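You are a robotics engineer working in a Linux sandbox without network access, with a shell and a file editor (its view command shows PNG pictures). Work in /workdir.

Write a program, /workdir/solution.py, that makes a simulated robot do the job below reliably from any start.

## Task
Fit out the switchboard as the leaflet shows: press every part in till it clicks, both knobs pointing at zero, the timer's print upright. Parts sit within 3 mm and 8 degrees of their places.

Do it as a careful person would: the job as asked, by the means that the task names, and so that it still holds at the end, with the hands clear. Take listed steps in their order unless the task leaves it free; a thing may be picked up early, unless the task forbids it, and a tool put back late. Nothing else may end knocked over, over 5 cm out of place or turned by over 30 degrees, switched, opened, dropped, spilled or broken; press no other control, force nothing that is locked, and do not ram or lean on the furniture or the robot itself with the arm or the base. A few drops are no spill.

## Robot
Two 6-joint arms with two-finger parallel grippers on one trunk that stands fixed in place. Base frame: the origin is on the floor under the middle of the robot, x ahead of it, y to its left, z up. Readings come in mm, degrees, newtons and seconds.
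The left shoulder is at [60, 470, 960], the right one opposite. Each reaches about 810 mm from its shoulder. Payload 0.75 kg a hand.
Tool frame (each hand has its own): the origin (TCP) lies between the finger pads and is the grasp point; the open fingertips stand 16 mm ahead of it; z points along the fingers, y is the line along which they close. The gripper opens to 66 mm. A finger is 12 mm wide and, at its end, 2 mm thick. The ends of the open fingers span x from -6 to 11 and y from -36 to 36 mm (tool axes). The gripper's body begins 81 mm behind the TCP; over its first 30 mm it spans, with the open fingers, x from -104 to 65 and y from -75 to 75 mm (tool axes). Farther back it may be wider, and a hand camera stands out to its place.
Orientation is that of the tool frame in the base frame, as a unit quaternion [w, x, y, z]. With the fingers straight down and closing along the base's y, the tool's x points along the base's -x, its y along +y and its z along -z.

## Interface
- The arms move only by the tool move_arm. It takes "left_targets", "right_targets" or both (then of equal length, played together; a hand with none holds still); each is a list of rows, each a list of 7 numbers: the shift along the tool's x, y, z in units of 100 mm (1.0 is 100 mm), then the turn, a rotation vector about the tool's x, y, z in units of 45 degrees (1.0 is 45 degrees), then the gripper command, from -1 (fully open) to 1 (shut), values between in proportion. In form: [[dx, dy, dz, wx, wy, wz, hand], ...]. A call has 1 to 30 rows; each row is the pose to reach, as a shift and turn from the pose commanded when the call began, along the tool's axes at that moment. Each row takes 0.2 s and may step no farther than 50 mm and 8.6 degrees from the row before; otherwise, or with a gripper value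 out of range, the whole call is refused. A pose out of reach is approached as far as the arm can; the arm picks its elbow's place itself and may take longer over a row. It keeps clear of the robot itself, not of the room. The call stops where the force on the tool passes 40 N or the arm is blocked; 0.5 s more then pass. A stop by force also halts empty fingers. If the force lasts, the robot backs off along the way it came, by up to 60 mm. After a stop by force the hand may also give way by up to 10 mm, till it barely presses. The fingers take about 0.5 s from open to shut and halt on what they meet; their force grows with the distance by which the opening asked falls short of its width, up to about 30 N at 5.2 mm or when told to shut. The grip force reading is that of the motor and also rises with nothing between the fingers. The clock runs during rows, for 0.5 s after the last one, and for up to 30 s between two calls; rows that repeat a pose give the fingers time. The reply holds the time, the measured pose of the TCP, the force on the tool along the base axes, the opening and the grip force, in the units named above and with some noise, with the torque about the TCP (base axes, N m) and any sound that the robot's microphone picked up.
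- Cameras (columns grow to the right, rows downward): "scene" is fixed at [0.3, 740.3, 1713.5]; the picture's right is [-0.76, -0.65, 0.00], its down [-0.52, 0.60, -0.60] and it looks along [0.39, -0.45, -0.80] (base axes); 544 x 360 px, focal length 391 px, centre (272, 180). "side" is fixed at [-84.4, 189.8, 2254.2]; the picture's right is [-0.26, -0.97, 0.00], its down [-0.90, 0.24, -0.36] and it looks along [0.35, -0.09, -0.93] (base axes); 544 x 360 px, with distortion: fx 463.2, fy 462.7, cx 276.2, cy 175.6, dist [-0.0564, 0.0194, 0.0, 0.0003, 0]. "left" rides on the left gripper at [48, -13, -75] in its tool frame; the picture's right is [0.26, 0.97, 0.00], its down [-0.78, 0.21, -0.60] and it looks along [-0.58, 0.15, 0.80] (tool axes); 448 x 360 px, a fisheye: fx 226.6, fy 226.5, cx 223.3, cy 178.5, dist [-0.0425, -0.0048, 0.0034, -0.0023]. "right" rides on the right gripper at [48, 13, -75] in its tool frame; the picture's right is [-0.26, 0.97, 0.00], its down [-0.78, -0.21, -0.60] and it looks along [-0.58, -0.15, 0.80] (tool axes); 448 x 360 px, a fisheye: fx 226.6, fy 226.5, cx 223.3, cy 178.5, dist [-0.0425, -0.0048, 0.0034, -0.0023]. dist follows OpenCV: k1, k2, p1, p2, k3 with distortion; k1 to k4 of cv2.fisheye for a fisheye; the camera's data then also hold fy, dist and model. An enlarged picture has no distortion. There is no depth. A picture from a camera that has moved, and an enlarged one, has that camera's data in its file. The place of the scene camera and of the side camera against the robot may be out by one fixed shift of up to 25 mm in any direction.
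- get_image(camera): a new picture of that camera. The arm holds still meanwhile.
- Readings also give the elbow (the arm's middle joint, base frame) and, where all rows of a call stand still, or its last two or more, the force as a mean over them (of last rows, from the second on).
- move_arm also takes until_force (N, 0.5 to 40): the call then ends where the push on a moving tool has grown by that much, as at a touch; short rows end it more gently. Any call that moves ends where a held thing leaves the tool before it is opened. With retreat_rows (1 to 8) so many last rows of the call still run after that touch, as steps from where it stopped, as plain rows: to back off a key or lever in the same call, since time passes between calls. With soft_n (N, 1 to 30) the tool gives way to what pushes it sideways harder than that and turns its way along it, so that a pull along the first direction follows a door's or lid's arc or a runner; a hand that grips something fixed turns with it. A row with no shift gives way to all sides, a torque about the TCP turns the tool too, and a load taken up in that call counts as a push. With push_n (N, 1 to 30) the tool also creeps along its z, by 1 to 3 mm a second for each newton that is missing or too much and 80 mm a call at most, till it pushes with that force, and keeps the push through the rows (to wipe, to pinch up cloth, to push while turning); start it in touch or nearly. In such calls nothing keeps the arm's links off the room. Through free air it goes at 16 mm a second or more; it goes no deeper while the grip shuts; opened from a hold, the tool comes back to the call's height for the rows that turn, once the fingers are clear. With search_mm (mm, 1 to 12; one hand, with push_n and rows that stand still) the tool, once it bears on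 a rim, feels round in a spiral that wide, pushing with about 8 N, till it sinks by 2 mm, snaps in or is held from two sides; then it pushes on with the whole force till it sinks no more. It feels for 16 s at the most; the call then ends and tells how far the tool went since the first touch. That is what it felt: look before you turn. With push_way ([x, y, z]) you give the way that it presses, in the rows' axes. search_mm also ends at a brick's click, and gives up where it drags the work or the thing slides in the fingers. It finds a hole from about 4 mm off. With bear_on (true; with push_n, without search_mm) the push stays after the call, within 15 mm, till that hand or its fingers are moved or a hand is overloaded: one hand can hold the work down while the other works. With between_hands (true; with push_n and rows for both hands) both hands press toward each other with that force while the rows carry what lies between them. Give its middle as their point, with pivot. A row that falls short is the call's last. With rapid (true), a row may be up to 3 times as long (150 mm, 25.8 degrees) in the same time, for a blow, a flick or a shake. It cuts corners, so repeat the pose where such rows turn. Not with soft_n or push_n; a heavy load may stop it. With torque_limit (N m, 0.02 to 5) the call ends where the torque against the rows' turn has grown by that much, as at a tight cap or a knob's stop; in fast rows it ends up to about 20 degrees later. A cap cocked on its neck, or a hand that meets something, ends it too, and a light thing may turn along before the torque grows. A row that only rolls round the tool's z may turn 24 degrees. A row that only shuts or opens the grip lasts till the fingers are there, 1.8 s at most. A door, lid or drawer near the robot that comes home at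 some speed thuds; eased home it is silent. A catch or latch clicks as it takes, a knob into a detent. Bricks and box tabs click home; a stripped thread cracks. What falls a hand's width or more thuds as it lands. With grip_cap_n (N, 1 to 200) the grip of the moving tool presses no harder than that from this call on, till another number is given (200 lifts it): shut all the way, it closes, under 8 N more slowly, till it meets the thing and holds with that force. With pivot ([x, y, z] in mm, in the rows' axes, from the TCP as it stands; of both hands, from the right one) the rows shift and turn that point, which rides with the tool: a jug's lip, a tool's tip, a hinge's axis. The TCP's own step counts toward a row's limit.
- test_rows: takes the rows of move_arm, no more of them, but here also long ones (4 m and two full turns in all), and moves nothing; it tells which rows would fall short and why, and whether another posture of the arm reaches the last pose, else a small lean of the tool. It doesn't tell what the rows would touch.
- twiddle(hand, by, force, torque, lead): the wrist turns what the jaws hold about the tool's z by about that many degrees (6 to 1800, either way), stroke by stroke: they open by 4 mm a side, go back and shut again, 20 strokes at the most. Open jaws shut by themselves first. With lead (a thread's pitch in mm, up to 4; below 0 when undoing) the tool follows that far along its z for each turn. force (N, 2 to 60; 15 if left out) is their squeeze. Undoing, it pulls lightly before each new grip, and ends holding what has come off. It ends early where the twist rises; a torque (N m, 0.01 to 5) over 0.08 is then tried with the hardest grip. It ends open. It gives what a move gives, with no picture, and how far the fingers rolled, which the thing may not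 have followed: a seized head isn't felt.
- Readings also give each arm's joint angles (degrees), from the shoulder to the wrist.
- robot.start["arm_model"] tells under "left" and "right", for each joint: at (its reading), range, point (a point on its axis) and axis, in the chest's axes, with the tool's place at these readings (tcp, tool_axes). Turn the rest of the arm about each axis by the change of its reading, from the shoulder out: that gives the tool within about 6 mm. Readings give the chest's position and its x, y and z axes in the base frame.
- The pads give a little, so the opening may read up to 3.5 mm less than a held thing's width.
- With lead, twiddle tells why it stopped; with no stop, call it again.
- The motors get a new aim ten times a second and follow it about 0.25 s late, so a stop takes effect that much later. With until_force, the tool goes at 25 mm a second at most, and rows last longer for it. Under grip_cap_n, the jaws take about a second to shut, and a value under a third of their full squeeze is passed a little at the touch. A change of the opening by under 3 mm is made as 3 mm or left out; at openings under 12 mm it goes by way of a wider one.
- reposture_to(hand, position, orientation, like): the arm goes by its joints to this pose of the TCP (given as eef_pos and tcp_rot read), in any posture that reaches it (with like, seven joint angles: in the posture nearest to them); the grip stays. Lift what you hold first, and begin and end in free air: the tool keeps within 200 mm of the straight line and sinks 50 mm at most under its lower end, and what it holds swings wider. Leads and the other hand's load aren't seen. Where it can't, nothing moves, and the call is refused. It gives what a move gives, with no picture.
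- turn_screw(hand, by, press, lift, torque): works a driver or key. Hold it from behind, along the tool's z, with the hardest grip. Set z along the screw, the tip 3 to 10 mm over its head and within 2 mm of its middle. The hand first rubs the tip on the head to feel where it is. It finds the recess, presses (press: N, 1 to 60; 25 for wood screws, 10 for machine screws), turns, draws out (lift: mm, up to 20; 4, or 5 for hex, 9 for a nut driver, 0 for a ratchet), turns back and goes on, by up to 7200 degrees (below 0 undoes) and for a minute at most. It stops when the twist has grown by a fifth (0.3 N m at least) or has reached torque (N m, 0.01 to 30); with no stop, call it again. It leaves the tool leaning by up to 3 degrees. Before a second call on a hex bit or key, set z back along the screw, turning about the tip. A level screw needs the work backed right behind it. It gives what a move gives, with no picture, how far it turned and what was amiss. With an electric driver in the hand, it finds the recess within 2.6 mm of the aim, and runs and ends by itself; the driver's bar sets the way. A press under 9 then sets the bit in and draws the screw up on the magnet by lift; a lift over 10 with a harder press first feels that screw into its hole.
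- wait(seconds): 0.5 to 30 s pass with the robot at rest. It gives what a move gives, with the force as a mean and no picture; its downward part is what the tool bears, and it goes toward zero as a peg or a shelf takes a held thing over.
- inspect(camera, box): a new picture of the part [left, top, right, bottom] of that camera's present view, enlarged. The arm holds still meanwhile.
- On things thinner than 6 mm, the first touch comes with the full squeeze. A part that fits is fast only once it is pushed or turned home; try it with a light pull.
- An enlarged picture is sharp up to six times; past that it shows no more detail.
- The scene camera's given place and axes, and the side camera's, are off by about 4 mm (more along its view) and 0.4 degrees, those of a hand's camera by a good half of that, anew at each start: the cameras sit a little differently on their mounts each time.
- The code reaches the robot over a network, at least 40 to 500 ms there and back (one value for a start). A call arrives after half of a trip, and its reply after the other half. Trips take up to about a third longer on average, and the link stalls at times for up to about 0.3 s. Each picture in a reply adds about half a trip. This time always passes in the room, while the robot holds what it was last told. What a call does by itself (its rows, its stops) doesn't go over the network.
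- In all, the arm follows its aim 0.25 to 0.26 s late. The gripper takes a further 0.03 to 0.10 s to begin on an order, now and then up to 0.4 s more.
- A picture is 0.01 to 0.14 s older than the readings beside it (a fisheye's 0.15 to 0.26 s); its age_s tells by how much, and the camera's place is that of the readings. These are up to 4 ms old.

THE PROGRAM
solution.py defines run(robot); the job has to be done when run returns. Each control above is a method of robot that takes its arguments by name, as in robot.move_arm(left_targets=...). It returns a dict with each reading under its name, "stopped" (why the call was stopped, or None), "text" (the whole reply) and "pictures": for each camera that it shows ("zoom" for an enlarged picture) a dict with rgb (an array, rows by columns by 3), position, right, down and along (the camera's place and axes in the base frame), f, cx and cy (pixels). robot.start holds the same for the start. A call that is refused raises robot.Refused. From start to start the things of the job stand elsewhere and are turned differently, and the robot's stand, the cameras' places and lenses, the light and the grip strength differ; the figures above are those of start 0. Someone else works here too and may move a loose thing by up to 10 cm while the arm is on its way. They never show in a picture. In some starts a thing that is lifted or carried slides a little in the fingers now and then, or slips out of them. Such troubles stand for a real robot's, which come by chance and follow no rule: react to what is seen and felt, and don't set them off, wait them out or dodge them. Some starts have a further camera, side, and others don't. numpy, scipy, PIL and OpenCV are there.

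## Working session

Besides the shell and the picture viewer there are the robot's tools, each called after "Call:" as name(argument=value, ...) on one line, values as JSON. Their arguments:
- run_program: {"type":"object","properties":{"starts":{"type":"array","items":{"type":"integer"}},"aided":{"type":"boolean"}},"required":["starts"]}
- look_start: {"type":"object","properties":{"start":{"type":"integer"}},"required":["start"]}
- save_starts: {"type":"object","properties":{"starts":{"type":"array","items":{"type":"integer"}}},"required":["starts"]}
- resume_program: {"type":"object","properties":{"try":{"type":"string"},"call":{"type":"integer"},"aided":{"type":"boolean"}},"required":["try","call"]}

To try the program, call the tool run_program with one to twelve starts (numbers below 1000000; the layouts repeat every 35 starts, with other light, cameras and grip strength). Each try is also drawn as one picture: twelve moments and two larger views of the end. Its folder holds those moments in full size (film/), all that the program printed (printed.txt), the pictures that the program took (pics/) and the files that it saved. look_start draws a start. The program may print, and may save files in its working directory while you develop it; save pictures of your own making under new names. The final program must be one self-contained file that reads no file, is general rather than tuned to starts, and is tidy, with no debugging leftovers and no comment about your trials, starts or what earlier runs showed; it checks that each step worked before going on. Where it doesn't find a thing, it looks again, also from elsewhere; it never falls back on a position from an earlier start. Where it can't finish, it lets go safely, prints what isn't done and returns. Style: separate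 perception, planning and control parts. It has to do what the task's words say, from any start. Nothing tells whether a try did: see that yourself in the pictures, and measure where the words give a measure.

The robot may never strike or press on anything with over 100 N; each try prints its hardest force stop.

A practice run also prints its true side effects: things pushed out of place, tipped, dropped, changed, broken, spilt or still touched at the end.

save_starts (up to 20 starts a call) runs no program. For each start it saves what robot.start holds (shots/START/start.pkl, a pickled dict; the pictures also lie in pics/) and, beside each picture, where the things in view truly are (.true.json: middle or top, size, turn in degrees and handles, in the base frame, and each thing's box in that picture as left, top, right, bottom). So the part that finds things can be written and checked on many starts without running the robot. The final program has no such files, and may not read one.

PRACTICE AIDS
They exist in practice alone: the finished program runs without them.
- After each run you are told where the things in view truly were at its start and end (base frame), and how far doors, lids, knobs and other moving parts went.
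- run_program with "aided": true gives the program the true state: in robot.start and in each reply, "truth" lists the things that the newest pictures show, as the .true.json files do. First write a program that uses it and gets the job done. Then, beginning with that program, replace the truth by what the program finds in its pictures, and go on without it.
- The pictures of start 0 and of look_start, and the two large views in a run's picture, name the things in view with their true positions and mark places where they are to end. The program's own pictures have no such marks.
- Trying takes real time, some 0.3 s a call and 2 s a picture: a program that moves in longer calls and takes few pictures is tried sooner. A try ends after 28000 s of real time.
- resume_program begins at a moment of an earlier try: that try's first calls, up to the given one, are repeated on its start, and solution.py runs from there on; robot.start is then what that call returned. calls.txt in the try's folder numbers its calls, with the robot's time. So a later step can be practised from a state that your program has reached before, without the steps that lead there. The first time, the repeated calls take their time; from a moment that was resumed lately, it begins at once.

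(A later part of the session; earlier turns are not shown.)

```bash
cd /workdir && cat src/g_plan.py
```

```text
# ======================================================================================
# Planning: which arm takes a part how, where it is put down on the way, and the paths.
# ======================================================================================

HOVER = 45.0          # straight up and down over each pick and each place
FINGER_ROOM = 8.0     # between each open finger and the part, when taking it
RELEASE_ROOM = 4.0    # and when letting go


def box_surface(ranges, spacing):
    ticks = [np.linspace(a, b, int(np.ceil((b - a) / spacing)) + 1) for a, b in ranges]
    grid = np.array(list(itertools.product(*ticks)))
    return grid[((grid == grid.min(0)) | (grid == grid.max(0))).any(1)]


BODY_POINTS = np.concatenate([box_surface(ranges, 20) for ranges in GRIPPER_BODY])
# The ways in which the tool may point more or less down
LEANS = np.array([turn("z", toward) @ turn("y", tilt) @ turn("z", roll - toward) @ DOWN for tilt in range(0, 61, 10)
                  for toward in range(0, 360 if tilt else 1, 20) for roll in range(0, 360, 30)])


@functools.lru_cache(None)
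def gripper_points(shut, wide):
    """Points on the gripper, its fingers swept between two openings, and the grade of room that each needs."""
    slices, points, grades = np.array(FINGER)[::-1], [], []
    for z in (16, 11, 5, -2, -10, -19, -29, -39, -52, -66, -80):
        x0, x1, y0, y1 = (np.interp(z, slices[:, 0], slices[:, i]) for i in range(1, 5))
        ring = box_surface(((x0, x1), (shut / 2 + y0, wide / 2 + y1), (z, z)), 6 if z > -15 else 14)
        points += [ring, ring * [1, -1, 1]]
        grades += [0 if z > -15 else 1] * 2 * len(ring)
    return np.concatenate(points + [BODY_POINTS]), np.array(grades + [2] * len(BODY_POINTS))


class Terrain:
    """The height of everything on the table, widened by several grades of safety room."""

    ORIGIN, SIZE, CELL = np.array([100, -750]), (450, 750), 2.0
    SIDEWAYS, UPWARD = (2, 6, 10, 20, 40), np.array([1.5, 4, 7, 18, 40])

    def __init__(self, solids):
        height = np.full(self.SIZE, TABLE_HEIGHT, np.float32)
        for solid in sorted(solids, key=lambda corners: corners[:, 2].max()):
            cells = np.round((solid[:, :2] - self.ORIGIN) / self.CELL * 16).astype(np.int32)
            cv2.fillConvexPoly(height, cv2.convexHull(cells[:, ::-1].copy()), float(solid[:, 2].max()), shift=4)
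        discs = (cv2.getStructuringElement(cv2.MORPH_ELLIPSE, (r + 1, r + 1)) for r in self.SIDEWAYS)
        self.heights = np.array([cv2.dilate(height, disc) for disc in discs])

    def _cells(self, points):
        return tuple(((points[..., i] - self.ORIGIN[i]) / self.CELL + 0.5).astype(int).clip(0, self.SIZE[i] - 1)
                     for i in range(2))

    def room(self, poses, points, *gradings):
        """For each pose, the least height of the points that ride on it over what their grades ask."""
        points = points @ poses[:, :3, :3].transpose(0, 2, 1) + poses[:, None, :3, 3]
        cells = self._cells(points)
        rooms = [(points[..., 2] - self.heights[(grades, *cells)] - self.UPWARD[grades]).min(1) for grades in gradings]
        return rooms if len(rooms) > 1 else rooms[0]

    def clearance(self, spots):
        """How far each spot is from the nearest thing on the table."""
        bare = (self.heights[0] <= TABLE_HEIGHT).astype(np.uint8)
        return cv2.distanceTransform(bare, cv2.DIST_L2, 5)[self._cells(spots)] * self.CELL


class Grasp:
    """A way to hold a part: the tool's pose in the part's frame, the part's width there, and how poor a hold it is."""

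    def __init__(self, tool, width, cost, wide=None):
        self.tool, self.width, self.cost = tool, width, cost
        self.wide = wide or min(width + 2 * FINGER_ROOM, FULL_OPENING)
        self.loose = min(width + 2 * RELEASE_ROOM, FULL_OPENING)


def finger_gap(shape, tool, opening):
    return shape.distance(apply(tool, gripper_points(opening, opening)[0])).min()


@functools.lru_cache(None)
def grasps_of(kind):
    tilts = (0, 12, 24, 35, 44, 90, 135, 180) if kind.round else (
        0, 15, 28, 36, 41, 45, 49, 54, 62, 75, 90, 105, 120, 135, 150, 165, 180)
    tilts = {wrap(way * tilt) for tilt in tilts for way in (1, -1)}
    depths = ((6.5, 0), (4, 0.3)) if kind.radius < 38 else ((11, 0),)
    grasps = []
    for (hold, width), tilt, (depth, cost), flip in itertools.product(kind.holds, sorted(tilts), depths, (0, 180)):
        tool = hold @ turn("y", tilt) @ DOWN @ turn("z", flip) @ shift(-2.5, 0, depth - 16)
        grasp = Grasp(tool, width, cost + abs(hold[2, 1]) + abs(hold[0, 3]) / 20)
        if finger_gap(kind.shape, tool, width) > -0.8 and finger_gap(kind.shape, tool, width + 8) > 3:
            grasps.append(grasp)
    return grasps


def posture_cost(linkage, q, slack=3):
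    """How awkward some joint angles are: small in the middle of the range, infinite where they won't do."""
    margin = np.minimum(q - linkage.limits[:, 0], linkage.limits[:, 1] - q)
    margin[:, 2] = np.minimum(margin[:, 2], q[:, 2] - 24)
    margin[:, 4] = np.minimum(margin[:, 4], q[:, 4] - 10)
    roll = np.radians(linkage.sense * q[:, 5])
    margin[:, 4] = np.minimum(margin[:, 4], np.interp(np.cos(roll), (-1, 0.6, 0.95), (118, 112, 95)) - q[:, 4])
    cost = (2 * np.exp(-margin / 8)).sum(1) + (q[:, 3] / 120) ** 2 + 5 * np.exp((24 - q[:, 2]) / 4)
    return np.where(margin.min(1) > slack, cost, np.inf)


def chord(shape, T):
    """Where the y axis of a pose enters a shape and leaves it; NaN where it misses."""
    y = np.arange(-34, 34.1, 0.25)
    inside = y[shape.distance(apply(T, np.c_[0 * y, y, 0 * y])) < 0]
    return inside[[0, -1]] if len(inside) else np.full(2, np.nan)


def pinches_of(part):
    """The highest places at which the fingers get a hold on a part: (pose with y across it and z up, width)."""
    into = inverse(part.at)
    for hold, aside in itertools.product([part.at @ hold for hold, _ in part.kind.holds], (-8, -4, 0, 4, 8)):
        if abs(hold[2, 1]) < 0.3:
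            for up in range(20, -1, -1):
                T = pose(hold[:3, 3]) @ turn("z", heading(hold[:2, 1]) - 90) @ shift(aside, 0, up)
                ends = np.array([chord(part.kind.shape, into @ T @ shift(*near))
                                 for near in ((0, 0, 0), (0, 0, 2.5), (-2.5, 0, 0), (2.5, 0, 0))])
                if np.ptp(ends, axis=0).max() < 0.8:
                    yield T @ shift(0, ends[0].mean(), 0), np.ptp(ends[0])
                    break


class Move:
    """One part's way in one hand, to the pose put: on its seat, or on the table with stops more moves to go.

    In a rough move the hold is too poor to tell just how the part will lie.
    """

    def __init__(self, part, seat, side, grasp, put, stops, cost, rough=False):
        self.part, self.seat, self.side, self.grasp = part, seat, side, grasp
        self.put, self.stops, self.cost, self.rough = put, stops, cost, rough


class Planner:
    STOP_COST = 3.0     # of putting a part down on the way

    def __init__(self, arms, bench):
        self.arms, self.bench = arms, bench
        self.shunned = []       # (side, tool's pose) at which something went wrong

    def arm_costs(self, side, tools):
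        """The cost to the arm of coming straight down to each pose."""
        arm = self.arms[side]
        cost = (np.degrees(np.arccos(np.clip(-tools[:, 2, 2], -1, 1))) / 60) ** 2
        cost += np.maximum(*(posture_cost(arm.linkage, arm.joints_for(shift(0, 0, z) @ tools)) for z in (0, HOVER)))
        for other in (tool for other_side, tool in self.shunned if other_side == side):
            off = np.linalg.norm((tools - other)[:, :3] * [60, 60, 60, 1], axis=(1, 2))
            cost += 4 * np.exp(-(off / 30) ** 2)
        return cost

    def hand_costs(self, side, tools, spans, terrain):
        """The cost of the hand's coming straight down to each pose, its fingers sweeping that span of openings."""
        cost = self.arm_costs(side, tools)
        for span in np.unique(spans[np.isfinite(cost)], axis=0):
            points, grades = gripper_points(*span)
            live = np.flatnonzero(np.isfinite(cost) & (spans == span).all(1))
            for some in np.array_split(live, len(live) // 300 + 1):
                tight, roomy = terrain.room(tools[some], points, grades, grades + (grades > 0))
                cost[some] += np.where(tight > 0, np.clip(-roomy / 12, 0, 1.5), np.inf)
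        return cost

    def grip_costs(self, kind, places, terrain, taking, wanted=None):
        """The cost of having a hand on a part, for each place of the part (rows) and each arm and grasp (columns)."""
        grasps, places = grasps_of(kind), np.array(places)
        tools = np.array([grasp.tool for grasp in grasps])
        spans = np.array([(grasp.width, grasp.wide if taking else grasp.loose) for grasp in grasps])
        heights = np.einsum("pi,gij->pgj", places[:, 2, :3], tools[:, :3, :3])
        level = (heights[..., 2] < -np.cos(np.radians(57))) & (abs(heights[..., 1]) < 0.2)
        costs = np.full((len(places), len(SIDES), len(grasps)), np.inf)
        for i, side in enumerate(SIDES):
            p, g = np.nonzero(level if wanted is None else level & wanted.reshape(len(SIDES), -1)[i])
            costs[p, i, g] = self.hand_costs(side, places[p] @ tools[g], spans[g], terrain)
        return (costs + [grasp.cost for grasp in grasps]).reshape(len(places), -1)

    def take_costs(self, part, terrain):
        return self.grip_costs(part.kind, [part.at], terrain, True)[0]

    def seat_costs(self, kind, seat, terrain):
        """For each arm and grasp, the cost of seating a part, and the part's pose there."""
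        goals = self.bench.board @ seat @ turn("z", np.arange(0, 360, kind.period or 15))
        costs = self.grip_costs(kind, shift(0, 0, -1) @ goals, terrain, False)
        return costs.min(0), goals[costs.argmin(0)]

    def free_spots(self, kind, terrain):
        """Places on the table with room for a part, spread out, the handiest first."""
        grid = np.array(list(itertools.product(*(range(low + 40, high - 39, 10) for low, high in TABLE), [0])))
        spots = apply(self.bench.board, grid)[:, :2]
        room = terrain.clearance(spots)
        reaches = np.array([np.linalg.norm(spots - arm.linkage.shoulder[:2], axis=1) for arm in self.arms.values()])
        for_one = np.minimum(room, 100) - 0.25 * abs(reaches.min(0) - 400)
        for_both = np.minimum(room, 60) - 0.5 * reaches.max(0)
        chosen, free = [], (room > kind.radius + 8) & (reaches.min(0) < 640)
        for score in itertools.islice(itertools.cycle((for_one, for_both)), 20):
            if free.any():
                chosen.append(spots[np.argmax(np.where(free, score, -np.inf))])
                free &= np.linalg.norm(spots - chosen[-1], axis=1) > 50
        return chosen

    def plan(self, part, seat, terrain, aside=False):
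        """The first move on a part's cheapest way to its seat, or None.  With aside it is put down at least once."""
        kind, grasps = part.kind, grasps_of(part.kind)
        take = self.take_costs(part, terrain)
        if not np.isfinite(take).any():
            return None
        onward, puts = self.seat_costs(kind, seat, terrain)

        def best_move(stops):
            column = np.argmin(take + onward)
            return Move(part, seat, SIDES[column // len(grasps)], grasps[column % len(grasps)], puts[column], stops,
                        take[column] + onward[column])

        moves = [] if aside else [best_move(0)]
        if aside or moves[0].cost > self.STOP_COST + 2:
            places = self.places(kind, kind.stances, terrain)
            unsteady = 1.0 * (kind.round or kind is PORCELAIN_FUSE) * (abs(places[:, 2, 2:3]) < 0.05)
            costs = self.grip_costs(kind, places, terrain, True, np.isfinite(take) | np.isfinite(onward)) + unsteady
            for stops in (1, 2):
                if stops == 2:
                    if min(move.cost for move in moves) < 2 * self.STOP_COST + 4:
                        break
                    costs = self.grip_costs(kind, places, terrain, True) + unsteady
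                    onward = (costs + (costs + direct).min(1)[:, None]).min(0) + self.STOP_COST
                direct = onward
                through = costs + (costs + onward).min(1)[:, None] + self.STOP_COST
                onward, puts = through.min(0), places[through.argmin(0)]
                moves.append(best_move(stops))
        move = min(moves, key=lambda move: move.cost)
        return move if np.isfinite(move.cost) else None

    def pinches(self, part, terrain, least_room):
        """(cost, side, grasp) for taking a part by its top, where there is no room for a proper hold."""
        twist, slant, tilt, flip = np.array(list(itertools.product(
            (0,) if part.kind.round else range(-30, 31, 10), (-12, 0, 12), range(-60, 61, 5), (0, 180)))).T
        leans = turn("z", twist) @ turn("x", slant) @ turn("y", tilt) @ DOWN @ turn("z", flip) @ shift(-2.5, 0, -12.5)
        leans[:, :3, 3] += 1.5 * leans[:, :3, 0] * np.sign(leans[:, 2:3, 0])
        into, options = inverse(part.at), []
        for (hold, width), side in itertools.product(pinches_of(part), SIDES):
            tools = hold @ leans
            tools[:, 2, 3] -= 0.4 * width * abs(tools[:, 2, 1])
            costs = self.arm_costs(side, tools) / 4 + abs(twist) / 15 + abs(slant) / 10
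            for wide in np.arange(round(width) + 9, FULL_OPENING + 4, 4).clip(0, FULL_OPENING):
                live = np.flatnonzero(np.isfinite(costs))
                points, grades = gripper_points(wide, wide)
                fingers = points[grades < 2] @ tools[live, :3, :3].transpose(0, 2, 1) + tools[live, None, :3, 3]
                fits = part.kind.shape.distance(apply(into, fingers)).min(1) > 3.5
                if fits.any():
                    live, rooms = live[fits], self.bench.distance(fingers[fits], part).min(1)
                    good = (rooms > least_room) & (terrain.room(tools[live], BODY_POINTS, 1) > 0)
                    options += [(costs[i] + 8 * np.exp(-room / 4), side, Grasp(into @ tools[i], width, 0, wide))
                                for i, room in zip(live[good], rooms[good])]
                    costs[live] = np.inf
        return sorted(options, key=lambda option: option[0])

    def plan_pinch(self, part, seat, terrain, least_room):
        """A rough move that brings a part out into the open, lying as it does, or None."""
        options = self.pinches(part, terrain, least_room)[:3]
        if not options:
            return None
        places = self.places(part.kind, [pose(axes=part.at[:3, :3])], terrain)
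        takes = self.grip_costs(part.kind, places, terrain, True)
        onward = np.minimum((takes + self.seat_costs(part.kind, seat, terrain)[0]).min(1), takes.min(1) + 6)
        for cost, side, grasp in options:
            spans = np.tile((round(grasp.width), grasp.wide), (len(places), 1))
            costs = self.hand_costs(side, shift(0, 0, 2) @ places @ grasp.tool, spans, terrain) + onward
            if np.isfinite(costs.min()):
                return Move(part, seat, side, grasp, places[np.argmin(costs)], 1, cost + costs.min(), rough=True)
        return None

    def free_poses(self, arm, tools, terrain, grade):
        """Joint angles and cost for each pose of the open hand; the cost is infinite where it has no room."""
        q = arm.joints_for(tools)
        cost = posture_cost(arm.linkage, q)
        live = np.flatnonzero(np.isfinite(cost))
        cost[live[terrain.room(tools[live], gripper_points(FULL_OPENING, FULL_OPENING)[0], grade) < 0]] = np.inf
        return q, cost

    def calibration_poses(self, arm, terrain, count):
        """Joint angles, as unlike each other as can be, at which the hand's camera sees the board."""
        board = self.bench.board
        tools = np.array([board @ shift(x, arm.outward * y, z) @ turn("x", -arm.outward * inward) @ turn("y", pitch)
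                          @ turn("z", roll) @ DOWN for x, y, z, inward, pitch, roll in itertools.product(
                              (-90, -20), (30, 100, 170), (100, 160), (0, 22, 44), (-20, 8), range(-100, 101, 25))])
        q, cost = self.free_poses(arm, tools, terrain, 4)
        way = unit((np.linalg.inv(tools @ arm.calibration.mount(arm.side)) @ board)[:, :3, 3])
        good = (cost < 1.5) & (way[:, 2] > 0.8) & (way[:, 1] < 0.2 * way[:, 2])
        if not good.any():
            return []
        q, chosen = q[good], [np.argmax(way[good, 2])]
        while len(chosen) < count:
            chosen.append(np.argmax(np.linalg.norm(q[:, None] - q[chosen], axis=2).min(1)))
        return [q[chosen[0]]] + sorted(q[chosen[1:]], key=lambda angles: angles[5])

    def viewpoint(self, point, terrain, eyes=(), facing=None):
        """The best (arm, joint angles) for a close look at a point.

        eyes: from where it has been looked at already; facing: the direction of a face that is to be seen.
        """
        tools = pose(point) @ np.concatenate([LEANS[::5] @ shift(0, 0, -distance) for distance in (100, 150, 220)])
        around = point + np.array([(20, 0, 0), (-20, 0, 0), (0, 20, 0), (0, -20, 0)])
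        options = []
        for arm in self.arms.values():
            q, costs = self.free_poses(arm, tools, terrain, 3)
            for i in np.flatnonzero(np.isfinite(costs)):
                eye = (tools[i] @ arm.calibration.mount(arm.side))[:3, 3]
                ray = unit(eye - point)
                cost = costs[i] + ((np.degrees(np.arccos(ray[2])) - 22) / 15) ** 2 + np.linalg.norm(eye - point) / 100
                cost += 6 * self.bench.hides(eye, around).mean()
                cost += sum(4 * np.exp(12 * (ray @ unit(other - point) - 1)) for other in eyes)
                cost += 0 if facing is None else 30 * max(0.5 - ray @ facing, 0)
                options.append((cost, arm, q[i]))
        return min(options, key=lambda option: option[0])[1:] if options else None

    def put_costs(self, arm, places, terrain):
        """The cost of bringing the part in a hand, as it lies in the fingers now, down to each place."""
        spans = np.full((len(places), 2), round(arm.opening) + 1) + (0, 2 * RELEASE_ROOM)
        return self.hand_costs(arm.side, np.array(places) @ inverse(arm.hold), np.minimum(spans, FULL_OPENING), terrain)

    def places(self, kind, stances, terrain):
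        return np.array([resting(kind, *spot, turn("z", angle) @ stance) for spot in self.free_spots(kind, terrain)
                         for stance in stances for angle in range(0, 360, 30 if kind.round else 20)])

    def way_out(self, arm, terrain):
        """A place on the table for the part in a hand, or None: where it came from, or a free one."""
        part, kind = arm.load, arm.load.kind
        came_from = [part.at] * bool(gap(part.at, grounded(kind, part.at))[0] < 1)
        hanging = self.places(kind, [pose(axes=(arm.tool @ arm.hold)[:3, :3])], terrain)
        for places in (came_from, self.places(kind, kind.stances, terrain), hanging):
            costs = self.put_costs(arm, places, terrain) if len(places) else []
            if np.isfinite(costs).any():
                return places[np.argmin(costs)]
        costs = self.arm_costs(arm.side, hanging @ inverse(arm.hold))
        return hanging[np.argmin(costs)] if np.isfinite(costs).any() else None

    def presses(self, point, terrain):
        """The cheapest (arm, tool's pose) that has the shut fingertips on a point, or None."""
        tips = gripper_points(0, 0)[0]
        tips = tips[tips[:, 2] == tips[:, 2].max()]
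        heights = LEANS[:, 2, :3] @ tips.T
        shares = np.exp(-2 * (heights - heights.min(1, keepdims=True)))
        contacts = shares @ tips / shares.sum(1, keepdims=True)
        tools = np.array([pose(point) @ lean @ pose(-contact) for lean, contact in zip(LEANS, contacts)])
        costs = np.array([self.hand_costs(side, shift(0, 0, 4) @ tools, np.zeros((len(tools), 2)), terrain)
                          for side in SIDES]) + 3 * (1 + LEANS[:, 2, 2])
        side, lean = np.unravel_index(np.argmin(costs), costs.shape)
        return (self.arms[SIDES[side]], tools[lean]) if np.isfinite(costs.min()) else None

    def route(self, side, start, goal, terrain, opening, load=(), grade=3):
        """Joint angles to pass on the way from start to goal, or None.

        load: points of what the hand holds, in the tool's frame.
        """
        arm = self.arms[side]
        points, _ = gripper_points(round(opening), round(opening))
        points = np.concatenate([points, np.reshape(load, (-1, 3))])

        def room(q):
            return terrain.room(arm.tool_at(q), points, grade)

        def clear(a, b, tight=0.0):
            q = np.linspace(a, b, int(abs(a - b).max() / 2) + 2)
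            return np.isfinite(posture_cost(arm.linkage, q[1:], slack=-3)).all() and room(q).min() >= tight

        def exits(q):
            """(cost, way) for ways from q up to where there is room all round."""
            tool = arm.tool_at(q)
            inward = unit((arm.linkage.shoulder - tool[:3, 3]) * [1, 1, 0])
            close = terrain.room(tool[None], points, 1)[0]
            for back, up in itertools.product((0, 40, 90, 160), (0, 20, 45, 80, 130, 200, 280)):
                n = (back + up) // 25 + 1
                tools = np.array([pose(share * (back * inward + [0, 0, up])) @ tool for share in np.arange(n + 1) / n])
                way = arm.joints_for(tools)
                if (np.isfinite(posture_cost(arm.linkage, way[1:], slack=-3)).all() and room(way[-1:])[0] >= 0
                        and terrain.room(tools, points, 1).min() >= min(close - 1, 0)):
                    yield up + 1.5 * back, list(way[1:]) if up + back else []

        pairs = sorted(itertools.product(exits(start), exits(goal)), key=lambda pair: pair[0][0] + pair[1][0])
        for (_, out), (_, back) in pairs[:250]:
            if clear(([start] + out)[-1], ([goal] + back)[-1]):
                return out + back[::-1] + [goal]
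        return None
```

```bash
cd /workdir && for s in 1 7 8 13 14 15; do echo "#### $s"; grep -E "^==|TROUBLE|calls|Not done|press |Trace" runs/023_start$s/out.txt | cut -c1-130; done | head -230
```

```text
#### 1
== porcelain fuse left stops 1   cost 5.9 width 58 z [-0.   1.  -0.3] t=170
== porcelain fuse left stops 0   cost 2.4 width 46 z [-0.   0.8 -0.6] t=212
  TROUBLE stopped in row 2 (left hand): the force on the tool passed its limit at 40 N (the readings are from after the stop); the
  TROUBLE in recovery stopped in row 5 (left hand): the force on the tool passed its limit at 40 N (the readings are from after th
  TROUBLE in recovery stopped in row 5 (left hand): the force on the tool passed its limit at 40 N (the readings are from after th
  TROUBLE in recovery stopped in row 5 (left hand): the force on the tool passed its limit at 40 N (the readings are from after th
== porcelain fuse left stops 1   cost 6.1 width 46 z [-0.   0.8 -0.7] t=303
  TROUBLE the part isn't where it was c180
== porcelain fuse left stops 1   cost 9.6 width 28 z [ 0.3  1.  -0. ] t=546
  TROUBLE stopped in row 12 (left hand): the arm was blocked; the commanded pose is now the measured one c315
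== porcelain fuse left stops 1   cost 11.7 width 40 z [ 0.3  1.  -0. ] t=872
  TROUBLE stopped in row 12 (left hand): the force on the tool passed its limit at 42 N (the readings are from after the stop); th
== porcelain fuse left stops 1   cost 11.3 width 40 z [ 0.3  1.  -0. ] t=1186
  TROUBLE the part lies wrongly in the fingers c622
== porcelain fuse left stops 1   cost 6.9 width 58 z [-0.  1. -0.] t=1476
== porcelain fuse left stops 0   cost 1.8 width 46 z [-0.   0.8 -0.6] t=1736
== porcelain fuse left stops 1   cost 6.9 width 58 z [-0.  1. -0.] t=1796
  TROUBLE the part isn't where it was c917
== porcelain fuse left stops 1   cost 6.7 width 46 z [-0.   0.8 -0.7] t=2057
== porcelain fuse left stops 0   cost 0.2 width 46 z [ 0. -0. -1.] t=2359
  TROUBLE something is in the way c1202
== porcelain fuse left stops 0   cost 0.2 width 46 z [ 0. -0. -1.] t=2627
  TROUBLE something is in the way c1344
== porcelain fuse left stops 0   cost 0.4 width 46 z [-0.   0.3 -1. ] t=2910
== small fuse left stops 1   cost 5.2 width 44 z [-0.   1.   0.3] t=2959
== small fuse left stops 0   cost 1.9 width 32 z [-0.   0.8 -0.7] t=2992
== small fuse left stops 1   cost 5.1 width 44 z [-0.   1.   0.3] t=2995
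== small fuse left stops 0   cost 1.9 width 32 z [-0.   0.8 -0.7] t=3032
  press left [ 0.3 -0.2 -0.9]
== relay right stops 1   cost 5.0 width 29 z [-0.  1. -0.] t=3114
== relay right stops 0   cost 1.9 width 29 z [-0.   0.7 -0.7] t=3156
== relay right stops 1   cost 4.8 width 29 z [-0.  1. -0.] t=3219
== relay right stops 0   cost 1.7 width 29 z [-0.   0.7 -0.7] t=3250
== timer right stops 0   cost 2.6 width 45 z [-0.   0.8 -0.6] t=3303
== red lens left stops 0   cost 0.1 width 23 z [ 0. -0. -1.] t=3343
== yellow lens left stops 0   cost 0.1 width 23 z [ 0.  0. -1.] t=3386
  TROUBLE the part lies wrongly in the fingers c1833
== yellow lens left stops 0   cost 0.1 width 23 z [ 0.  0. -1.] t=3431
== green lens left stops 0   cost 1.7 width 23 z [ 0.2 -0.4 -0.9] t=3466
  press left [ 0.  0. -1.]
== knob right stops 0   cost 2.4 width 28 z [ 0.6  0.  -0.8] t=3533
== knob right stops 1   cost 4.8 width 28 z [-0.2  0.4 -0.9] t=3596
== knob right stops 0   cost 0.4 width 28 z [ 0. -0. -1.] t=3630
Not done: a porcelain fuse isn't fitted
calls 2132 robot time 3849.3 real 2418 cpu 371
#### 7
== yellow lens left stops 1 rough  cost 10.9 width 22 z [ 0.4 -0.7 -0.6] t=165
== porcelain fuse left stops 0   cost 2.4 width 46 z [-0.   0.8 -0.6] t=217
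  TROUBLE the part doesn't go in c201
== porcelain fuse left stops 0   cost 6.5 width 58 z [-0.   0.8 -0.6] t=386
== porcelain fuse right stops 1   cost 6.9 width 58 z [-0.  1. -0.] t=438
== porcelain fuse right stops 0   cost 1.9 width 46 z [-0.   0.8 -0.7] t=479
== small fuse left stops 1   cost 5.7 width 32 z [-0.  1. -0.] t=524
== small fuse right stops 0   cost 2.6 width 32 z [-0.   0.8 -0.7] t=564
  TROUBLE the fingers didn't shut on the part c341
== small fuse left stops 1   cost 5.3 width 32 z [-0.   0.8 -0.6] t=635
== small fuse right stops 0   cost 0.5 width 14 z [ 0.3  0.  -1. ] t=669
== relay right stops 1   cost 5.1 width 29 z [-0.   1.   0.3] t=723
== relay right stops 0   cost 1.7 width 29 z [-0.   0.7 -0.7] t=766
== relay right stops 1   cost 5.8 width 29 z [-0.  1. -0.] t=826
== relay right stops 0   cost 1.7 width 29 z [-0.   0.7 -0.7] t=868
== timer right stops 0   cost 1.9 width 45 z [-0.   0.8 -0.6] t=921
== red lens left stops 0   cost 1.1 width 23 z [ 0.4 -0.2 -0.9] t=964
== yellow lens left stops 0   cost 0.7 width 23 z [-0.4 -0.2 -0.9] t=1016
== green lens left stops 0   cost 1.6 width 23 z [ 0.4  0.4 -0.8] t=1062
== knob right stops 0   cost 0.1 width 28 z [ 0. -0. -1.] t=1109
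== knob right stops 0   cost 0.7 width 28 z [-0.1 -0.4 -0.9] t=1166
calls 766 robot time 1222.3 real 826 cpu 70
#### 8
== yellow lens right stops 1 rough  cost 2.4 width 22 z [ 0.4 -0.  -0.9] t=178
== porcelain fuse left stops 0   cost 2.8 width 46 z [-0.   0.8 -0.7] t=234
== porcelain fuse left stops 1   cost 6.6 width 58 z [-0.   1.   0.3] t=286
== porcelain fuse left stops 0   cost 2.9 width 46 z [-0.   0.8 -0.6] t=332
== small fuse left stops 1   cost 6.9 width 32 z [-0.  1. -0.] t=381
== small fuse left stops 0   cost 3.8 width 32 z [-0.   0.7 -0.8] t=421
== relay right stops 1   cost 5.1 width 29 z [-0.  1. -0.] t=465
== relay right stops 0   cost 1.8 width 29 z [-0.   0.8 -0.7] t=506
== relay right stops 1   cost 7.1 width 29 z [-0.  1. -0.] t=558
== relay right stops 0   cost 1.8 width 29 z [-0.   0.8 -0.7] t=601
== timer right stops 0   cost 2.3 width 45 z [-0.   0.8 -0.6] t=654
== red lens left stops 0   cost 0.9 width 23 z [ 0.4 -0.1 -0.9] t=702
== yellow lens right stops 0   cost 0.5 width 23 z [-0.1 -0.2 -1. ] t=748
== green lens left stops 0   cost 0.4 width 23 z [-0.   0.2 -1. ] t=804
== knob right stops 0   cost 0.2 width 28 z [ 0. -0. -1.] t=859
== knob right stops 0   cost 0.1 width 28 z [ 0. -0. -1.] t=923
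calls 613 robot time 977.1 real 661 cpu 57
#### 13
== red lens right stops 1 rough  cost 1.9 width 22 z [ 0.5 -0.  -0.9] t=192
== porcelain fuse left stops 0   cost 2.3 width 46 z [-0.   0.8 -0.7] t=244
  TROUBLE stopped in row 2 (left hand): the force on the tool passed its limit at 40 N (the readings are from after the stop); the
== porcelain fuse left stops 0   cost 2.3 width 46 z [-0.   0.8 -0.6] t=337
== porcelain fuse left stops 1   cost 8.2 width 46 z [-0.   1.  -0.3] t=384
== porcelain fuse right stops 0   cost 2.9 width 46 z [-0.   0.7 -0.7] t=418
== small fuse right stops 1   cost 5.1 width 44 z [-0.   1.   0.3] t=469
  TROUBLE the part isn't where it was c272
== small fuse right stops 1   cost 5.0 width 32 z [-0.  1. -0.] t=508
== small fuse right stops 0   cost 1.8 width 32 z [-0.   0.8 -0.7] t=552
== relay right stops 1   cost 4.8 width 29 z [-0.  1. -0.] t=652
== relay right stops 0   cost 1.7 width 29 z [-0.   0.7 -0.7] t=695
== relay right stops 1   cost 4.9 width 29 z [-0.   1.  -0.3] t=740
== relay right stops 0   cost 1.7 width 29 z [-0.   0.7 -0.7] t=778
== timer right stops 1   cost 4.8 width 45 z [-0.  1. -0.] t=831
  TROUBLE the part isn't held as it should be c540
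== timer right stops 1   cost 4.9 width 45 z [-0.  1. -0.] t=888
== timer right stops 0   cost 1.7 width 45 z [-0.   0.7 -0.7] t=928
  TROUBLE the part isn't where it was c586
== timer right stops 0   cost 1.7 width 45 z [-0.   0.8 -0.7] t=937
== red lens right stops 0   cost 0.2 width 23 z [-0.2  0.  -1. ] t=976
  press right [ 0.1  0.1 -1. ]
== yellow lens left stops 0   cost 0.8 width 23 z [-0.4 -0.2 -0.9] t=1052
== green lens left stops 0   cost 1.7 width 23 z [ 0.1 -0.6 -0.8] t=1104
  press right [ 0. -0. -1.]
== knob right stops 0   cost 0.4 width 28 z [ 0.1 -0.2 -1. ] t=1176
== knob right stops 0   cost 1.5 width 28 z [ 0. -0. -1.] t=1224
calls 844 robot time 1280.5 real 881 cpu 75
#### 14
== porcelain fuse left stops 1   cost 9.2 width 46 z [-0.   0.8 -0.7] t=182
== porcelain fuse left stops 0   cost 3.9 width 18 z [ 0.8  0.  -0.7] t=235
== porcelain fuse right stops 2   cost 14.4 width 58 z [-0.   1.   0.3] t=302
== porcelain fuse right stops 1   cost 9.9 width 46 z [-0.   0.8 -0.7] t=351
== porcelain fuse right stops 0   cost 3.4 width 18 z [ 0.8  0.  -0.7] t=394
== small fuse left stops 1   cost 14.1 width 40 z [ 0.5  0.9 -0. ] t=451
== small fuse right stops 0   cost 4.7 width 32 z [-0.   0.8 -0.7] t=503
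== small fuse left stops 1   cost 7.0 width 44 z [-0.  1. -0.] t=515
== small fuse right stops 0   cost 3.8 width 32 z [-0.   0.8 -0.7] t=555
  TROUBLE the part lies wrongly in the fingers c319
== small fuse right stops 0   cost 1.9 width 14 z [-0.5  0.  -0.9] t=616
== relay right stops 1   cost 5.4 width 29 z [-0.  1. -0.] t=661
== relay right stops 0   cost 2.2 width 29 z [-0.   0.7 -0.7] t=698
== relay right stops 1   cost 8.8 width 44 z [-0.3  1.  -0. ] t=748
== relay right stops 0   cost 1.9 width 29 z [-0.   0.7 -0.7] t=782
  TROUBLE something is in the way c544
== relay right stops 0   cost 2.3 width 29 z [-0.   0.8 -0.6] t=920
  TROUBLE the part isn't held as it should be c571
== relay right stops 0   cost 5.3 width 29 z [-0.   0.8 -0.6] t=953
== timer right stops 0   cost 3.5 width 45 z [-0.   0.8 -0.6] t=1008
== red lens left stops 0   cost 0.7 width 23 z [-0.1 -0.4 -0.9] t=1047
  press left [ 0.3 -0.2 -0.9]
== yellow lens left stops 0   cost 1.2 width 23 z [-0.3 -0.3 -0.9] t=1113
  press right [ 0.3  0.2 -0.9]
== green lens right stops 0   cost 0.8 width 23 z [ 0.4  0.2 -0.9] t=1186
  press right [ 0.1  0.1 -1. ]
== knob right stops 0   cost 0.6 width 28 z [ 0.2 -0.1 -1. ] t=1244
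== knob right stops 0   cost 1.8 width 28 z [-0.1 -0.2 -1. ] t=1295
calls 899 robot time 1349.1 real 927 cpu 90
#### 15
== porcelain fuse left stops 1 rough  cost 9.1 width 58 z [0.3 0.8 0.5] t=178
== porcelain fuse left stops 1   cost 7.6 width 46 z [-0.   0.8 -0.7] t=231
== porcelain fuse right stops 0   cost 2.0 width 18 z [-0.7  0.  -0.8] t=279
== porcelain fuse left stops 1   cost 8.1 width 58 z [-0.  1. -0.] t=339
== porcelain fuse right stops 0   cost 2.9 width 46 z [-0.   0.8 -0.7] t=383
  TROUBLE the fingers didn't shut on the part c210
== porcelain fuse right stops 0   cost 4.2 width 46 z [-0.   0.7 -0.7] t=432
  press right [ 0.3  0.2 -0.9]
== small fuse left stops 1   cost 5.8 width 32 z [-0.   0.8 -0.6] t=557
== small fuse right stops 0   cost 0.7 width 32 z [ 0.  -0.3 -1. ] t=610
== relay right stops 0   cost 3.8 width 29 z [-0.   0.8 -0.6] t=668
== relay right stops 1   cost 5.7 width 29 z [-0.  1. -0.] t=731
== relay right stops 0   cost 1.7 width 29 z [-0.   0.8 -0.7] t=777
== timer right stops 0   cost 2.7 width 45 z [-0.   0.7 -0.7] t=835
== red lens left stops 0   cost 0.8 width 23 z [ 0.4  0.1 -0.9] t=881
  press right [ 0.1  0.1 -1. ]
== red lens right stops 0   cost 0.6 width 23 z [-0.1  0.4 -0.9] t=977
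  TROUBLE the part isn't on its seat c568
== yellow lens right stops 0   cost 0.3 width 23 z [ 0.2 -0.1 -1. ] t=1057
== green lens right stops 0   cost 0.8 width 23 z [ 0.2  0.4 -0.9] t=1110
== knob right stops 0   cost 0.3 width 28 z [-0.1  0.2 -1. ] t=1150
== knob right stops 0   cost 0.8 width 28 z [ 0.2 -0.4 -0.9] t=1201
Not done: a red lens isn't fitted
calls 795 robot time 1333.2 real 869 cpu 69
```

```bash
cd /workdir && sed -n 1,140p runs/023_start1/out.txt | cut -c1-200
```

```text
left board 0.61 [441.1  39.3 778.1]
    [0.7 0.6 0.6 0.6 0.7 0.7 0.7] [ 0.   0.   0.1 -3.2 -0.7 -0.7]
right board 0.56 [468.6  38.5 779. ]
    [0.6 0.6 0.7 0.6 0.7 0.6 0.6] [-0.6  0.2 -0.8  2.2  0.6 -0.2]
leaflet 0.76 [687.   82.6 745.4] board [457.   47.4 781. ]
[1 c54]  study red lens left [387.4 257.6 751.5] 0.91 err [ 3.2  2.4 -3.4] tilt 0/0 True
[2 c56]  study green lens left [634.4 162.2 751.5] 0.80 err [ 2.8  2.  -1.4] tilt 0/0 True
[3 c59]  study relay right [ 385.8 -210.4  754.5] 0.78 err [1.9 3.  2. ] tilt 90/91 True
[4 c62]  study yellow lens left [465.4 462.2 751.5] 0.85 err [ 3.   0.9 -2.4] tilt 0/0 True
[5 c65]  study relay right [ 306.5 -118.9  754.5] 0.85 err [2.2 2.6 1.3] tilt 90/91 True
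[6 c67]  study knob right [ 664.  -211.1  753.4] 0.73 err [3.  2.3 1.2] tilt 1/0 True
[7 c69]  study timer right [ 430.2 -306.1  762.5] 0.70 err [2.1 1.8 3.6] tilt 89/90 False
[8 c71]  study timer right [ 425.1 -307.2  762.8] 0.63 err [2.5 2.4 2.3] tilt 89/90 True
[9 c73]  study knob right [ 636.9 -110.   753.4] 0.72 err [2.2 2.3 2.6] tilt 0/0 True
[10 c76]  study small fuse left [340.1 374.6 754. ] 0.69 err [ 1.8  1.9 -2.1] tilt 89/90 True
[11 c78]  study porcelain fuse left [306.9   5.8 754. ] 0.78 err [2.5 2.4 0.8] tilt 89/90 True
[12 c80]  study porcelain fuse left [451.4 233.  754. ] 0.18 err [154.8  39.3   8.8] tilt 0/90 True
[13 c82]  study porcelain fuse left [297.4 184.3 754. ] 0.81 err [2.9 3.  0.5] tilt 89/90 True
== porcelain fuse left stops 1   cost 5.9 width 58 z [-0.   1.  -0.3] t=170
[14 c84]    see 0.79 [ 0.1 -1.3 -0.2] 0.4 err [ 3.1  1.8 -0.2] tilt 90/90
    at pick [0.4 0.1 0.1] [ 0.6 -1.3  1.9]
[15 c97]    held 57.1 0.73 [-0.6 -0.8 -0.2  0.2 -0.1 -0. ]
[16 c99]    held 57.1 0.69 [-0.  -0.4  0.3  0.2 -0.2 -0.5]
    put [-1.6  1.7  0.2] [-6.   0.9  8.6]
    put [-1.4  1.7 -0. ] [-8.   3.4 10.7]
== porcelain fuse left stops 0   cost 2.4 width 46 z [-0.   0.8 -0.6] t=212
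[17 c111]    see 0.90 [-0.5  0.8 -0.2] 0.5 err [ 2.   2.8 -0.5] tilt 100/101
    at pick [-0.8  0.5 -0.1] [-9.3  5.5  6.8]
[18 c121]    held 45.1 0.75 [ 2.1 -0.4  0.8  0.3 -0.4 -0.1]
[19 c123]    held 45.1 0.69 [ 0.7 -0.1  0.3  0.4  0.  -0. ]
[20 c127]    held 45.1 0.78 [-0.4  1.6  4.3 10.6  0.1  0.1]
    off plan 4.9 11.4
    board 0.68 [-0.6  0.3 -0.1 -0.2 -0.3  0.1]
    over [-0.5 -0.   4. ]
    down [ 0.5 -2.3  3. ] [-0.5  2.8 12.3]
    rub -1.2 0.0 1.5 [ 0.1 -2.   3. ] [-3.1 -6.1  5.9]
    rub -0.5 -0.5 1.5 [ 0.1 -2.2  3. ] [-3.7  3.5  8. ]
    rub 0.1 -0.8 3.1 [ 0.2 -1.3  3.1] [-4.2 -7.   6.3]
    rub 0.8 -0.8 1.4 [ 0.  -3.   2.8] [-6.3  1.7  4.7]
    rub 1.4 -0.6 4.0 [ 0.3 -1.6  2.5] [-6.5 -7.3  8.7]
    rub 2.0 -0.1 1.0 [ 1.2 -4.2  1.9] [-5.5  2.   6.6]
    rub 2.7 0.2 4.0 [ 0.7 -2.7  2.2] [-6.5 -7.2  8.4]
[21 c144]    held 45.1 0.68 [ -0.4  -5.3   0.6 -13.1   0.6   0.4]
    off plan 5.8 2.0
    board 0.61 [-0.3  0.1  0.2 -0.1 -0.  -0. ]
    over [-2.2  0.3  5. ]
    down [-1.9  0.2  4.8] [-4.2  5.2 15.9]
    rub -3.0 0.0 1.5 [-1.6 -1.3  4.8] [-8.4  5.1  9.1]
    rub -2.4 -0.5 1.5 [-1.5 -1.   4.6] [ 0.2 -5.7  6.2]
    rub -1.7 -0.9 2.2 [-1.2 -3.9  4.7] [-1.2  4.6  6. ]
    rub -1.1 -1.1 3.1 [-2.1  3.5  4.4] [-6.8 -3.5  7.8]
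    rub -0.4 -0.7 1.8 [0.2 0.1 2.7] [-7.7  4.4  4.8]
    rub 0.2 -0.9 2.9 [0.1 1.1 0.9] [-2.8 -8.5  4.5]
    rub 0.9 -0.9 3.1 [0.4 0.4 0.2] [-8.6  7.6  8.2]
    rub 1.5 -0.6 3.7 [ 0.5  0.9 -0.6] [-5.4 -6.7  5.4]
    rub 2.2 -0.2 4.0 [ 0.8  0.1 -1.8] [-12.1   8.8   8.3]
    rub 2.8 0.4 4.0 [ 0.8  0.7 -2.5] [-11.4  -6.3   7.7]
    push 5 [0.6 0.1 8.4] [ 1.9  1.8 10.6]
    push 10 [0.6 0.1 8.3] [ 0.   2.5 14.6]
    push 15 [0.9 0.4 6.7] [-1.9  0.9 18.5]
    push 19 [0.8 0.5 4.9] [-1.5  2.  22.2]
    push 23 [0.8 0.5 4.7] [-6.3  3.1 27.4]
    board 0.66 [-0.6  0.2 -0.2 -0.1 -0.2  0.1]
[22 c168]    seat 0.71 [ 0.2 -2.4 12.3  0.1 -0.1 -0.2]
[23 c171]    held 45.1 0.75 [ 1.6  3.2 -4.3  1.5 -0.2  0.1]
    board 0.65 [ 0.1 -0.3 -0.4  0.1  0.   0. ]
       []
  TROUBLE stopped in row 2 (left hand): the force on the tool passed its limit at 40 N (the readings are from after the stop); the commanded pose is now the measured one c174
       []
  TROUBLE in recovery stopped in row 5 (left hand): the force on the tool passed its limit at 40 N (the readings are from after the stop); the commanded pose is now the measured one c175
       []
  TROUBLE in recovery stopped in row 5 (left hand): the force on the tool passed its limit at 40 N (the readings are from after the stop); the commanded pose is now the measured one c176
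       []
  TROUBLE in recovery stopped in row 5 (left hand): the force on the tool passed its limit at 40 N (the readings are from after the stop); the commanded pose is now the measured one c177
== porcelain fuse left stops 1   cost 6.1 width 46 z [-0.   0.8 -0.7] t=303
      travel miss [-0.2 -0.9 -0.5  1.2 -0.4 -0.8]
[24 c180]    see 0.05 [74.5 59.5  0.9] 11.4 err [ 87.8 241.5 -51.5] tilt 100/8
  TROUBLE the part isn't where it was c180
    put [-3.  -0.3 -1.1] [-2.2  2.3  4. ]
    put [-2.9 -0.3 -1.3] [-6.4  1.5  8.3]
[25 c196]  study yellow lens left [464.  460.9 749.7] 0.85 err [ 2.2  1.8 -2.1] tilt 0/0 True
[26 c198]  study porcelain fuse left [469.7 342.1 752.1] 0.03 err [-29.2 128.2 -53.1] tilt 89/8 True
[27 c218]  study porcelain fuse left [451.4 233.  754. ] 0.18 err [-54.1  27.6 -52.7] tilt 89/8 True
[28 c221]  study porcelain fuse right [ 453.2 -307.3  754. ] 0.43 err [ 106.9 -291.1    3.7] tilt 1/90 True
[29 c223]  study porcelain fuse right [ 453.2 -307.3  754. ] 0.32 err [ 111.8 -311.5    3.4] tilt 100/90 True
[30 c225]  study porcelain fuse right [ 453.  -138.6  754. ] 0.09 err [ 150.8 -116.     6.9] tilt 179/90 True
[31 c228]  study porcelain fuse left [575.3 252.2 754. ] 0.07 err [ 67.1  31.7 -53. ] tilt 100/8 True
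[32 c231]  study porcelain fuse right [ 440.  -344.8  754. ] 0.22 err [ 108.6 -315.8    1.8] tilt 89/90 True
[33 c234]  study porcelain fuse right [ 800.1 -124.6  754. ] 0.14 err [ 315.  -292.3  -53. ] tilt 100/8 True
[34 c253]  study porcelain fuse left [448.9 236.1 754. ] 0.19 err [-50.7  27.3 -53.2] tilt 100/8 True
[35 c255]  study porcelain fuse left [577.7 266.3 754. ] 0.08 err [ 71.7  44.4 -52.1] tilt 100/8 True
[36 c258]  study porcelain fuse right [ 450.4 -137.2  754. ] 0.09 err [ 141.4 -107.2    8.5] tilt 179/90 True
[37 c261]  study porcelain fuse left [851.2 284.8 754. ] 0.47 err [324.1 100.8 -44.7] tilt 0/8 True
[38 c263]  study porcelain fuse left [851.2 284.8 754. ] 0.13 err [333.   75.3 -52.4] tilt 89/8 True
[39 c266]  study porcelain fuse right [ 452.6 -300.4  754. ] 0.41 err [ 108.1 -293.6    4.8] tilt 1/90 True
[40 c268]  study porcelain fuse right [ 452.6 -300.4  754. ] 0.34 err [ 112.1 -303.7    8. ] tilt 0/90 True
[41 c270]  study porcelain fuse right [ 437.5 -342.8  754. ] 0.27 err [ 105.5 -311.7   -0.3] tilt 88/90 True
[42 c272]  study porcelain fuse right [ 726.3 -127.5  754. ] 0.34 err [ 246.4 -299.9  -45.4] tilt 0/8 True
[43 c275]  study porcelain fuse left [671.9 275.8 754. ] 0.00 err [191.4  70.1 -44.3] tilt 0/8 True
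[44 c277]  study porcelain fuse left [813.8 491.1 754. ] 0.05 err [307.4 343.5 -52.1] tilt 90/8 True
[45 c291]  study porcelain fuse left [451.4 232.5 754. ] 0.21 err [-48.5  26.  -56.7] tilt 101/8 True
[46 c294]  study porcelain fuse right [ 452.9 -138.2  754. ] 0.08 err [ 149.9 -115.9    7. ] tilt 179/90 True
[47 c297]  study porcelain fuse left [528.7 492.8 754. ] 0.08 err [ -0.4 338.1 -45.1] tilt 0/8 True
[48 c300]  study porcelain fuse right [ 849.8 -124.2  754. ] 0.14 err [ 325.8 -291.   -44.8] tilt 0/8 True
== porcelain fuse left stops 1   cost 9.6 width 28 z [ 0.3  1.  -0. ] t=546
[49 c303]    see 0.76 [-0.5 -0.2  1.5] 1.7 err [2.1 2.2 1.6] tilt 91/90
    at pick [-0.6  0.3 -0.7] [-2.3  5.5  2.4]
[50 c314]    held 27.2 0.75 [-0.1 -0.1  0.3  0.7 -0.5  0.5]
       []
  TROUBLE stopped in row 12 (left hand): the arm was blocked; the commanded pose is now the measured one c315
[51 c326]  study red lens left [389.2 258.4 749.6] 0.91 err [ 3.1  2.4 -2.3] tilt 0/0 True
[52 c328]  study porcelain fuse left [320.4  -5.2 752.9] 0.57 err [  6.9  -4.5 -12.2] tilt 99/91 True
      travel miss [-0.7  0.9 -3.8  0.6  2.1 -0.2]
[53 c348]  study porcelain fuse right [ 450.7 -309.7  754. ] 0.40 err [ 105.7 -288.9  -11. ] tilt 0/91 True
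[54 c350]  study porcelain fuse right [ 450.7 -309.7  754. ] 0.39 err [ 108.2 -297.2  -10.3] tilt 0/91 True
[55 c352]  study porcelain fuse right [ 450.7 -309.7  754. ] 0.36 err [  96.3 -302.   -15.6] tilt 90/91 True
[56 c354]  study porcelain fuse right [ 452.9 -138.6  754. ] 0.09 err [ 150.7 -109.2   -9.8] tilt 179/91 True
[57 c357]  study porcelain fuse left [451.4 233.  754. ] 0.21 err [-48.9  26.5 -56.4] tilt 101/8 True
[58 c360]  study porcelain fuse right [ 417.6 -332.4  754. ] 0.30 err [ 108.8 -294.3  -10.2] tilt 0/91 True
[59 c363]  study porcelain fuse left [575.3 252.2 754. ] 0.08 err [ 66.6  31.4 -53.4] tilt 100/8 True
[60 c365]  study porcelain fuse left [540.6 252.3 754. ] 0.11 err [ 33.   34.1 -52.3] tilt 100/8 True
[61 c367]  study porcelain fuse left [511.3 493.4 754. ] 0.08 err [ -6.3 340.8 -51.2] tilt 89/8 True
[62 c370]  study porcelain fuse right [ 792.7 -124.6  754. ] 0.19 err [ 292.5 -297.7  -53. ] tilt 100/8 True
[63 c373]  study porcelain fuse left [671.9 270.2 754. ] 0.01 err [194.6  64.9 -52. ] tilt 100/8 True
[64 c393]  study porcelain fuse left [580.3 266.4 754. ] 0.07 err [ 72.   44.7 -51.5] tilt 100/8 True
[65 c395]  study porcelain fuse left [448.9 236.1 754. ] 0.18 err [-70.6  33.4 -47.5] tilt 0/8 True
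[66 c398]  study porcelain fuse right [ 455.4 -141.7  754. ] 0.10 err [ 148.7 -105.2   -9.9] tilt 0/91 True
[67 c401]  study porcelain fuse left [848.8 284.8 754. ] 0.48 err [324.8 101.1 -47.8] tilt 1/8 True
[68 c403]  study porcelain fuse left [848.8 284.8 754. ] 0.13 err [332.7  75.7 -52.4] tilt 89/8 True
[69 c406]  study porcelain fuse right [ 452.6 -300.4  754. ] 0.41 err [ 108.5 -286.4  -12.2] tilt 1/91 True
[70 c408]  study porcelain fuse right [ 452.6 -300.4  754. ] 0.36 err [ 111.8 -299.2  -14.1] tilt 0/91 True
[71 c410]  study porcelain fuse right [ 452.6 -300.4  754. ] 0.44 err [ 100.8 -298.3  -16.3] tilt 1/91 True
[72 c413]  study porcelain fuse right [ 440. -338.  754.] 0.19 err [ 105.2 -302.5  -14.2] tilt 89/91 True
[73 c415]  study porcelain fuse right [ 723.8 -127.5  754. ] 0.36 err [ 244.2 -301.5  -43.6] tilt 0/8 True
[74 c417]  study porcelain fuse right [ 723.8 -127.5  754. ] 0.00 err [ 215.6 -286.2  -52.4] tilt 100/8 True
[75 c420]  study porcelain fuse left [811.3 491.1 754. ] 0.09 err [299.5 343.7 -53.1] tilt 89/8 True
[76 c433]  study porcelain fuse right [ 452.9 -138.2  754. ] 0.09 err [ 140.  -103.6  -16.1] tilt 100/91 True
[77 c436]  study porcelain fuse left [451.4 230.1 754. ] 0.19 err [-51.1  26.6 -53.9] tilt 100/8 True
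[78 c438]  study porcelain fuse left [319.4  13.4 754. ] 0.53 err [  6.2  -4.5 -13.8] tilt 101/91 True
[79 c441]  study porcelain fuse right [319.4  13.4 754. ] 0.41 err [  5.6   6.5 -16.8] tilt 100/91 True
```

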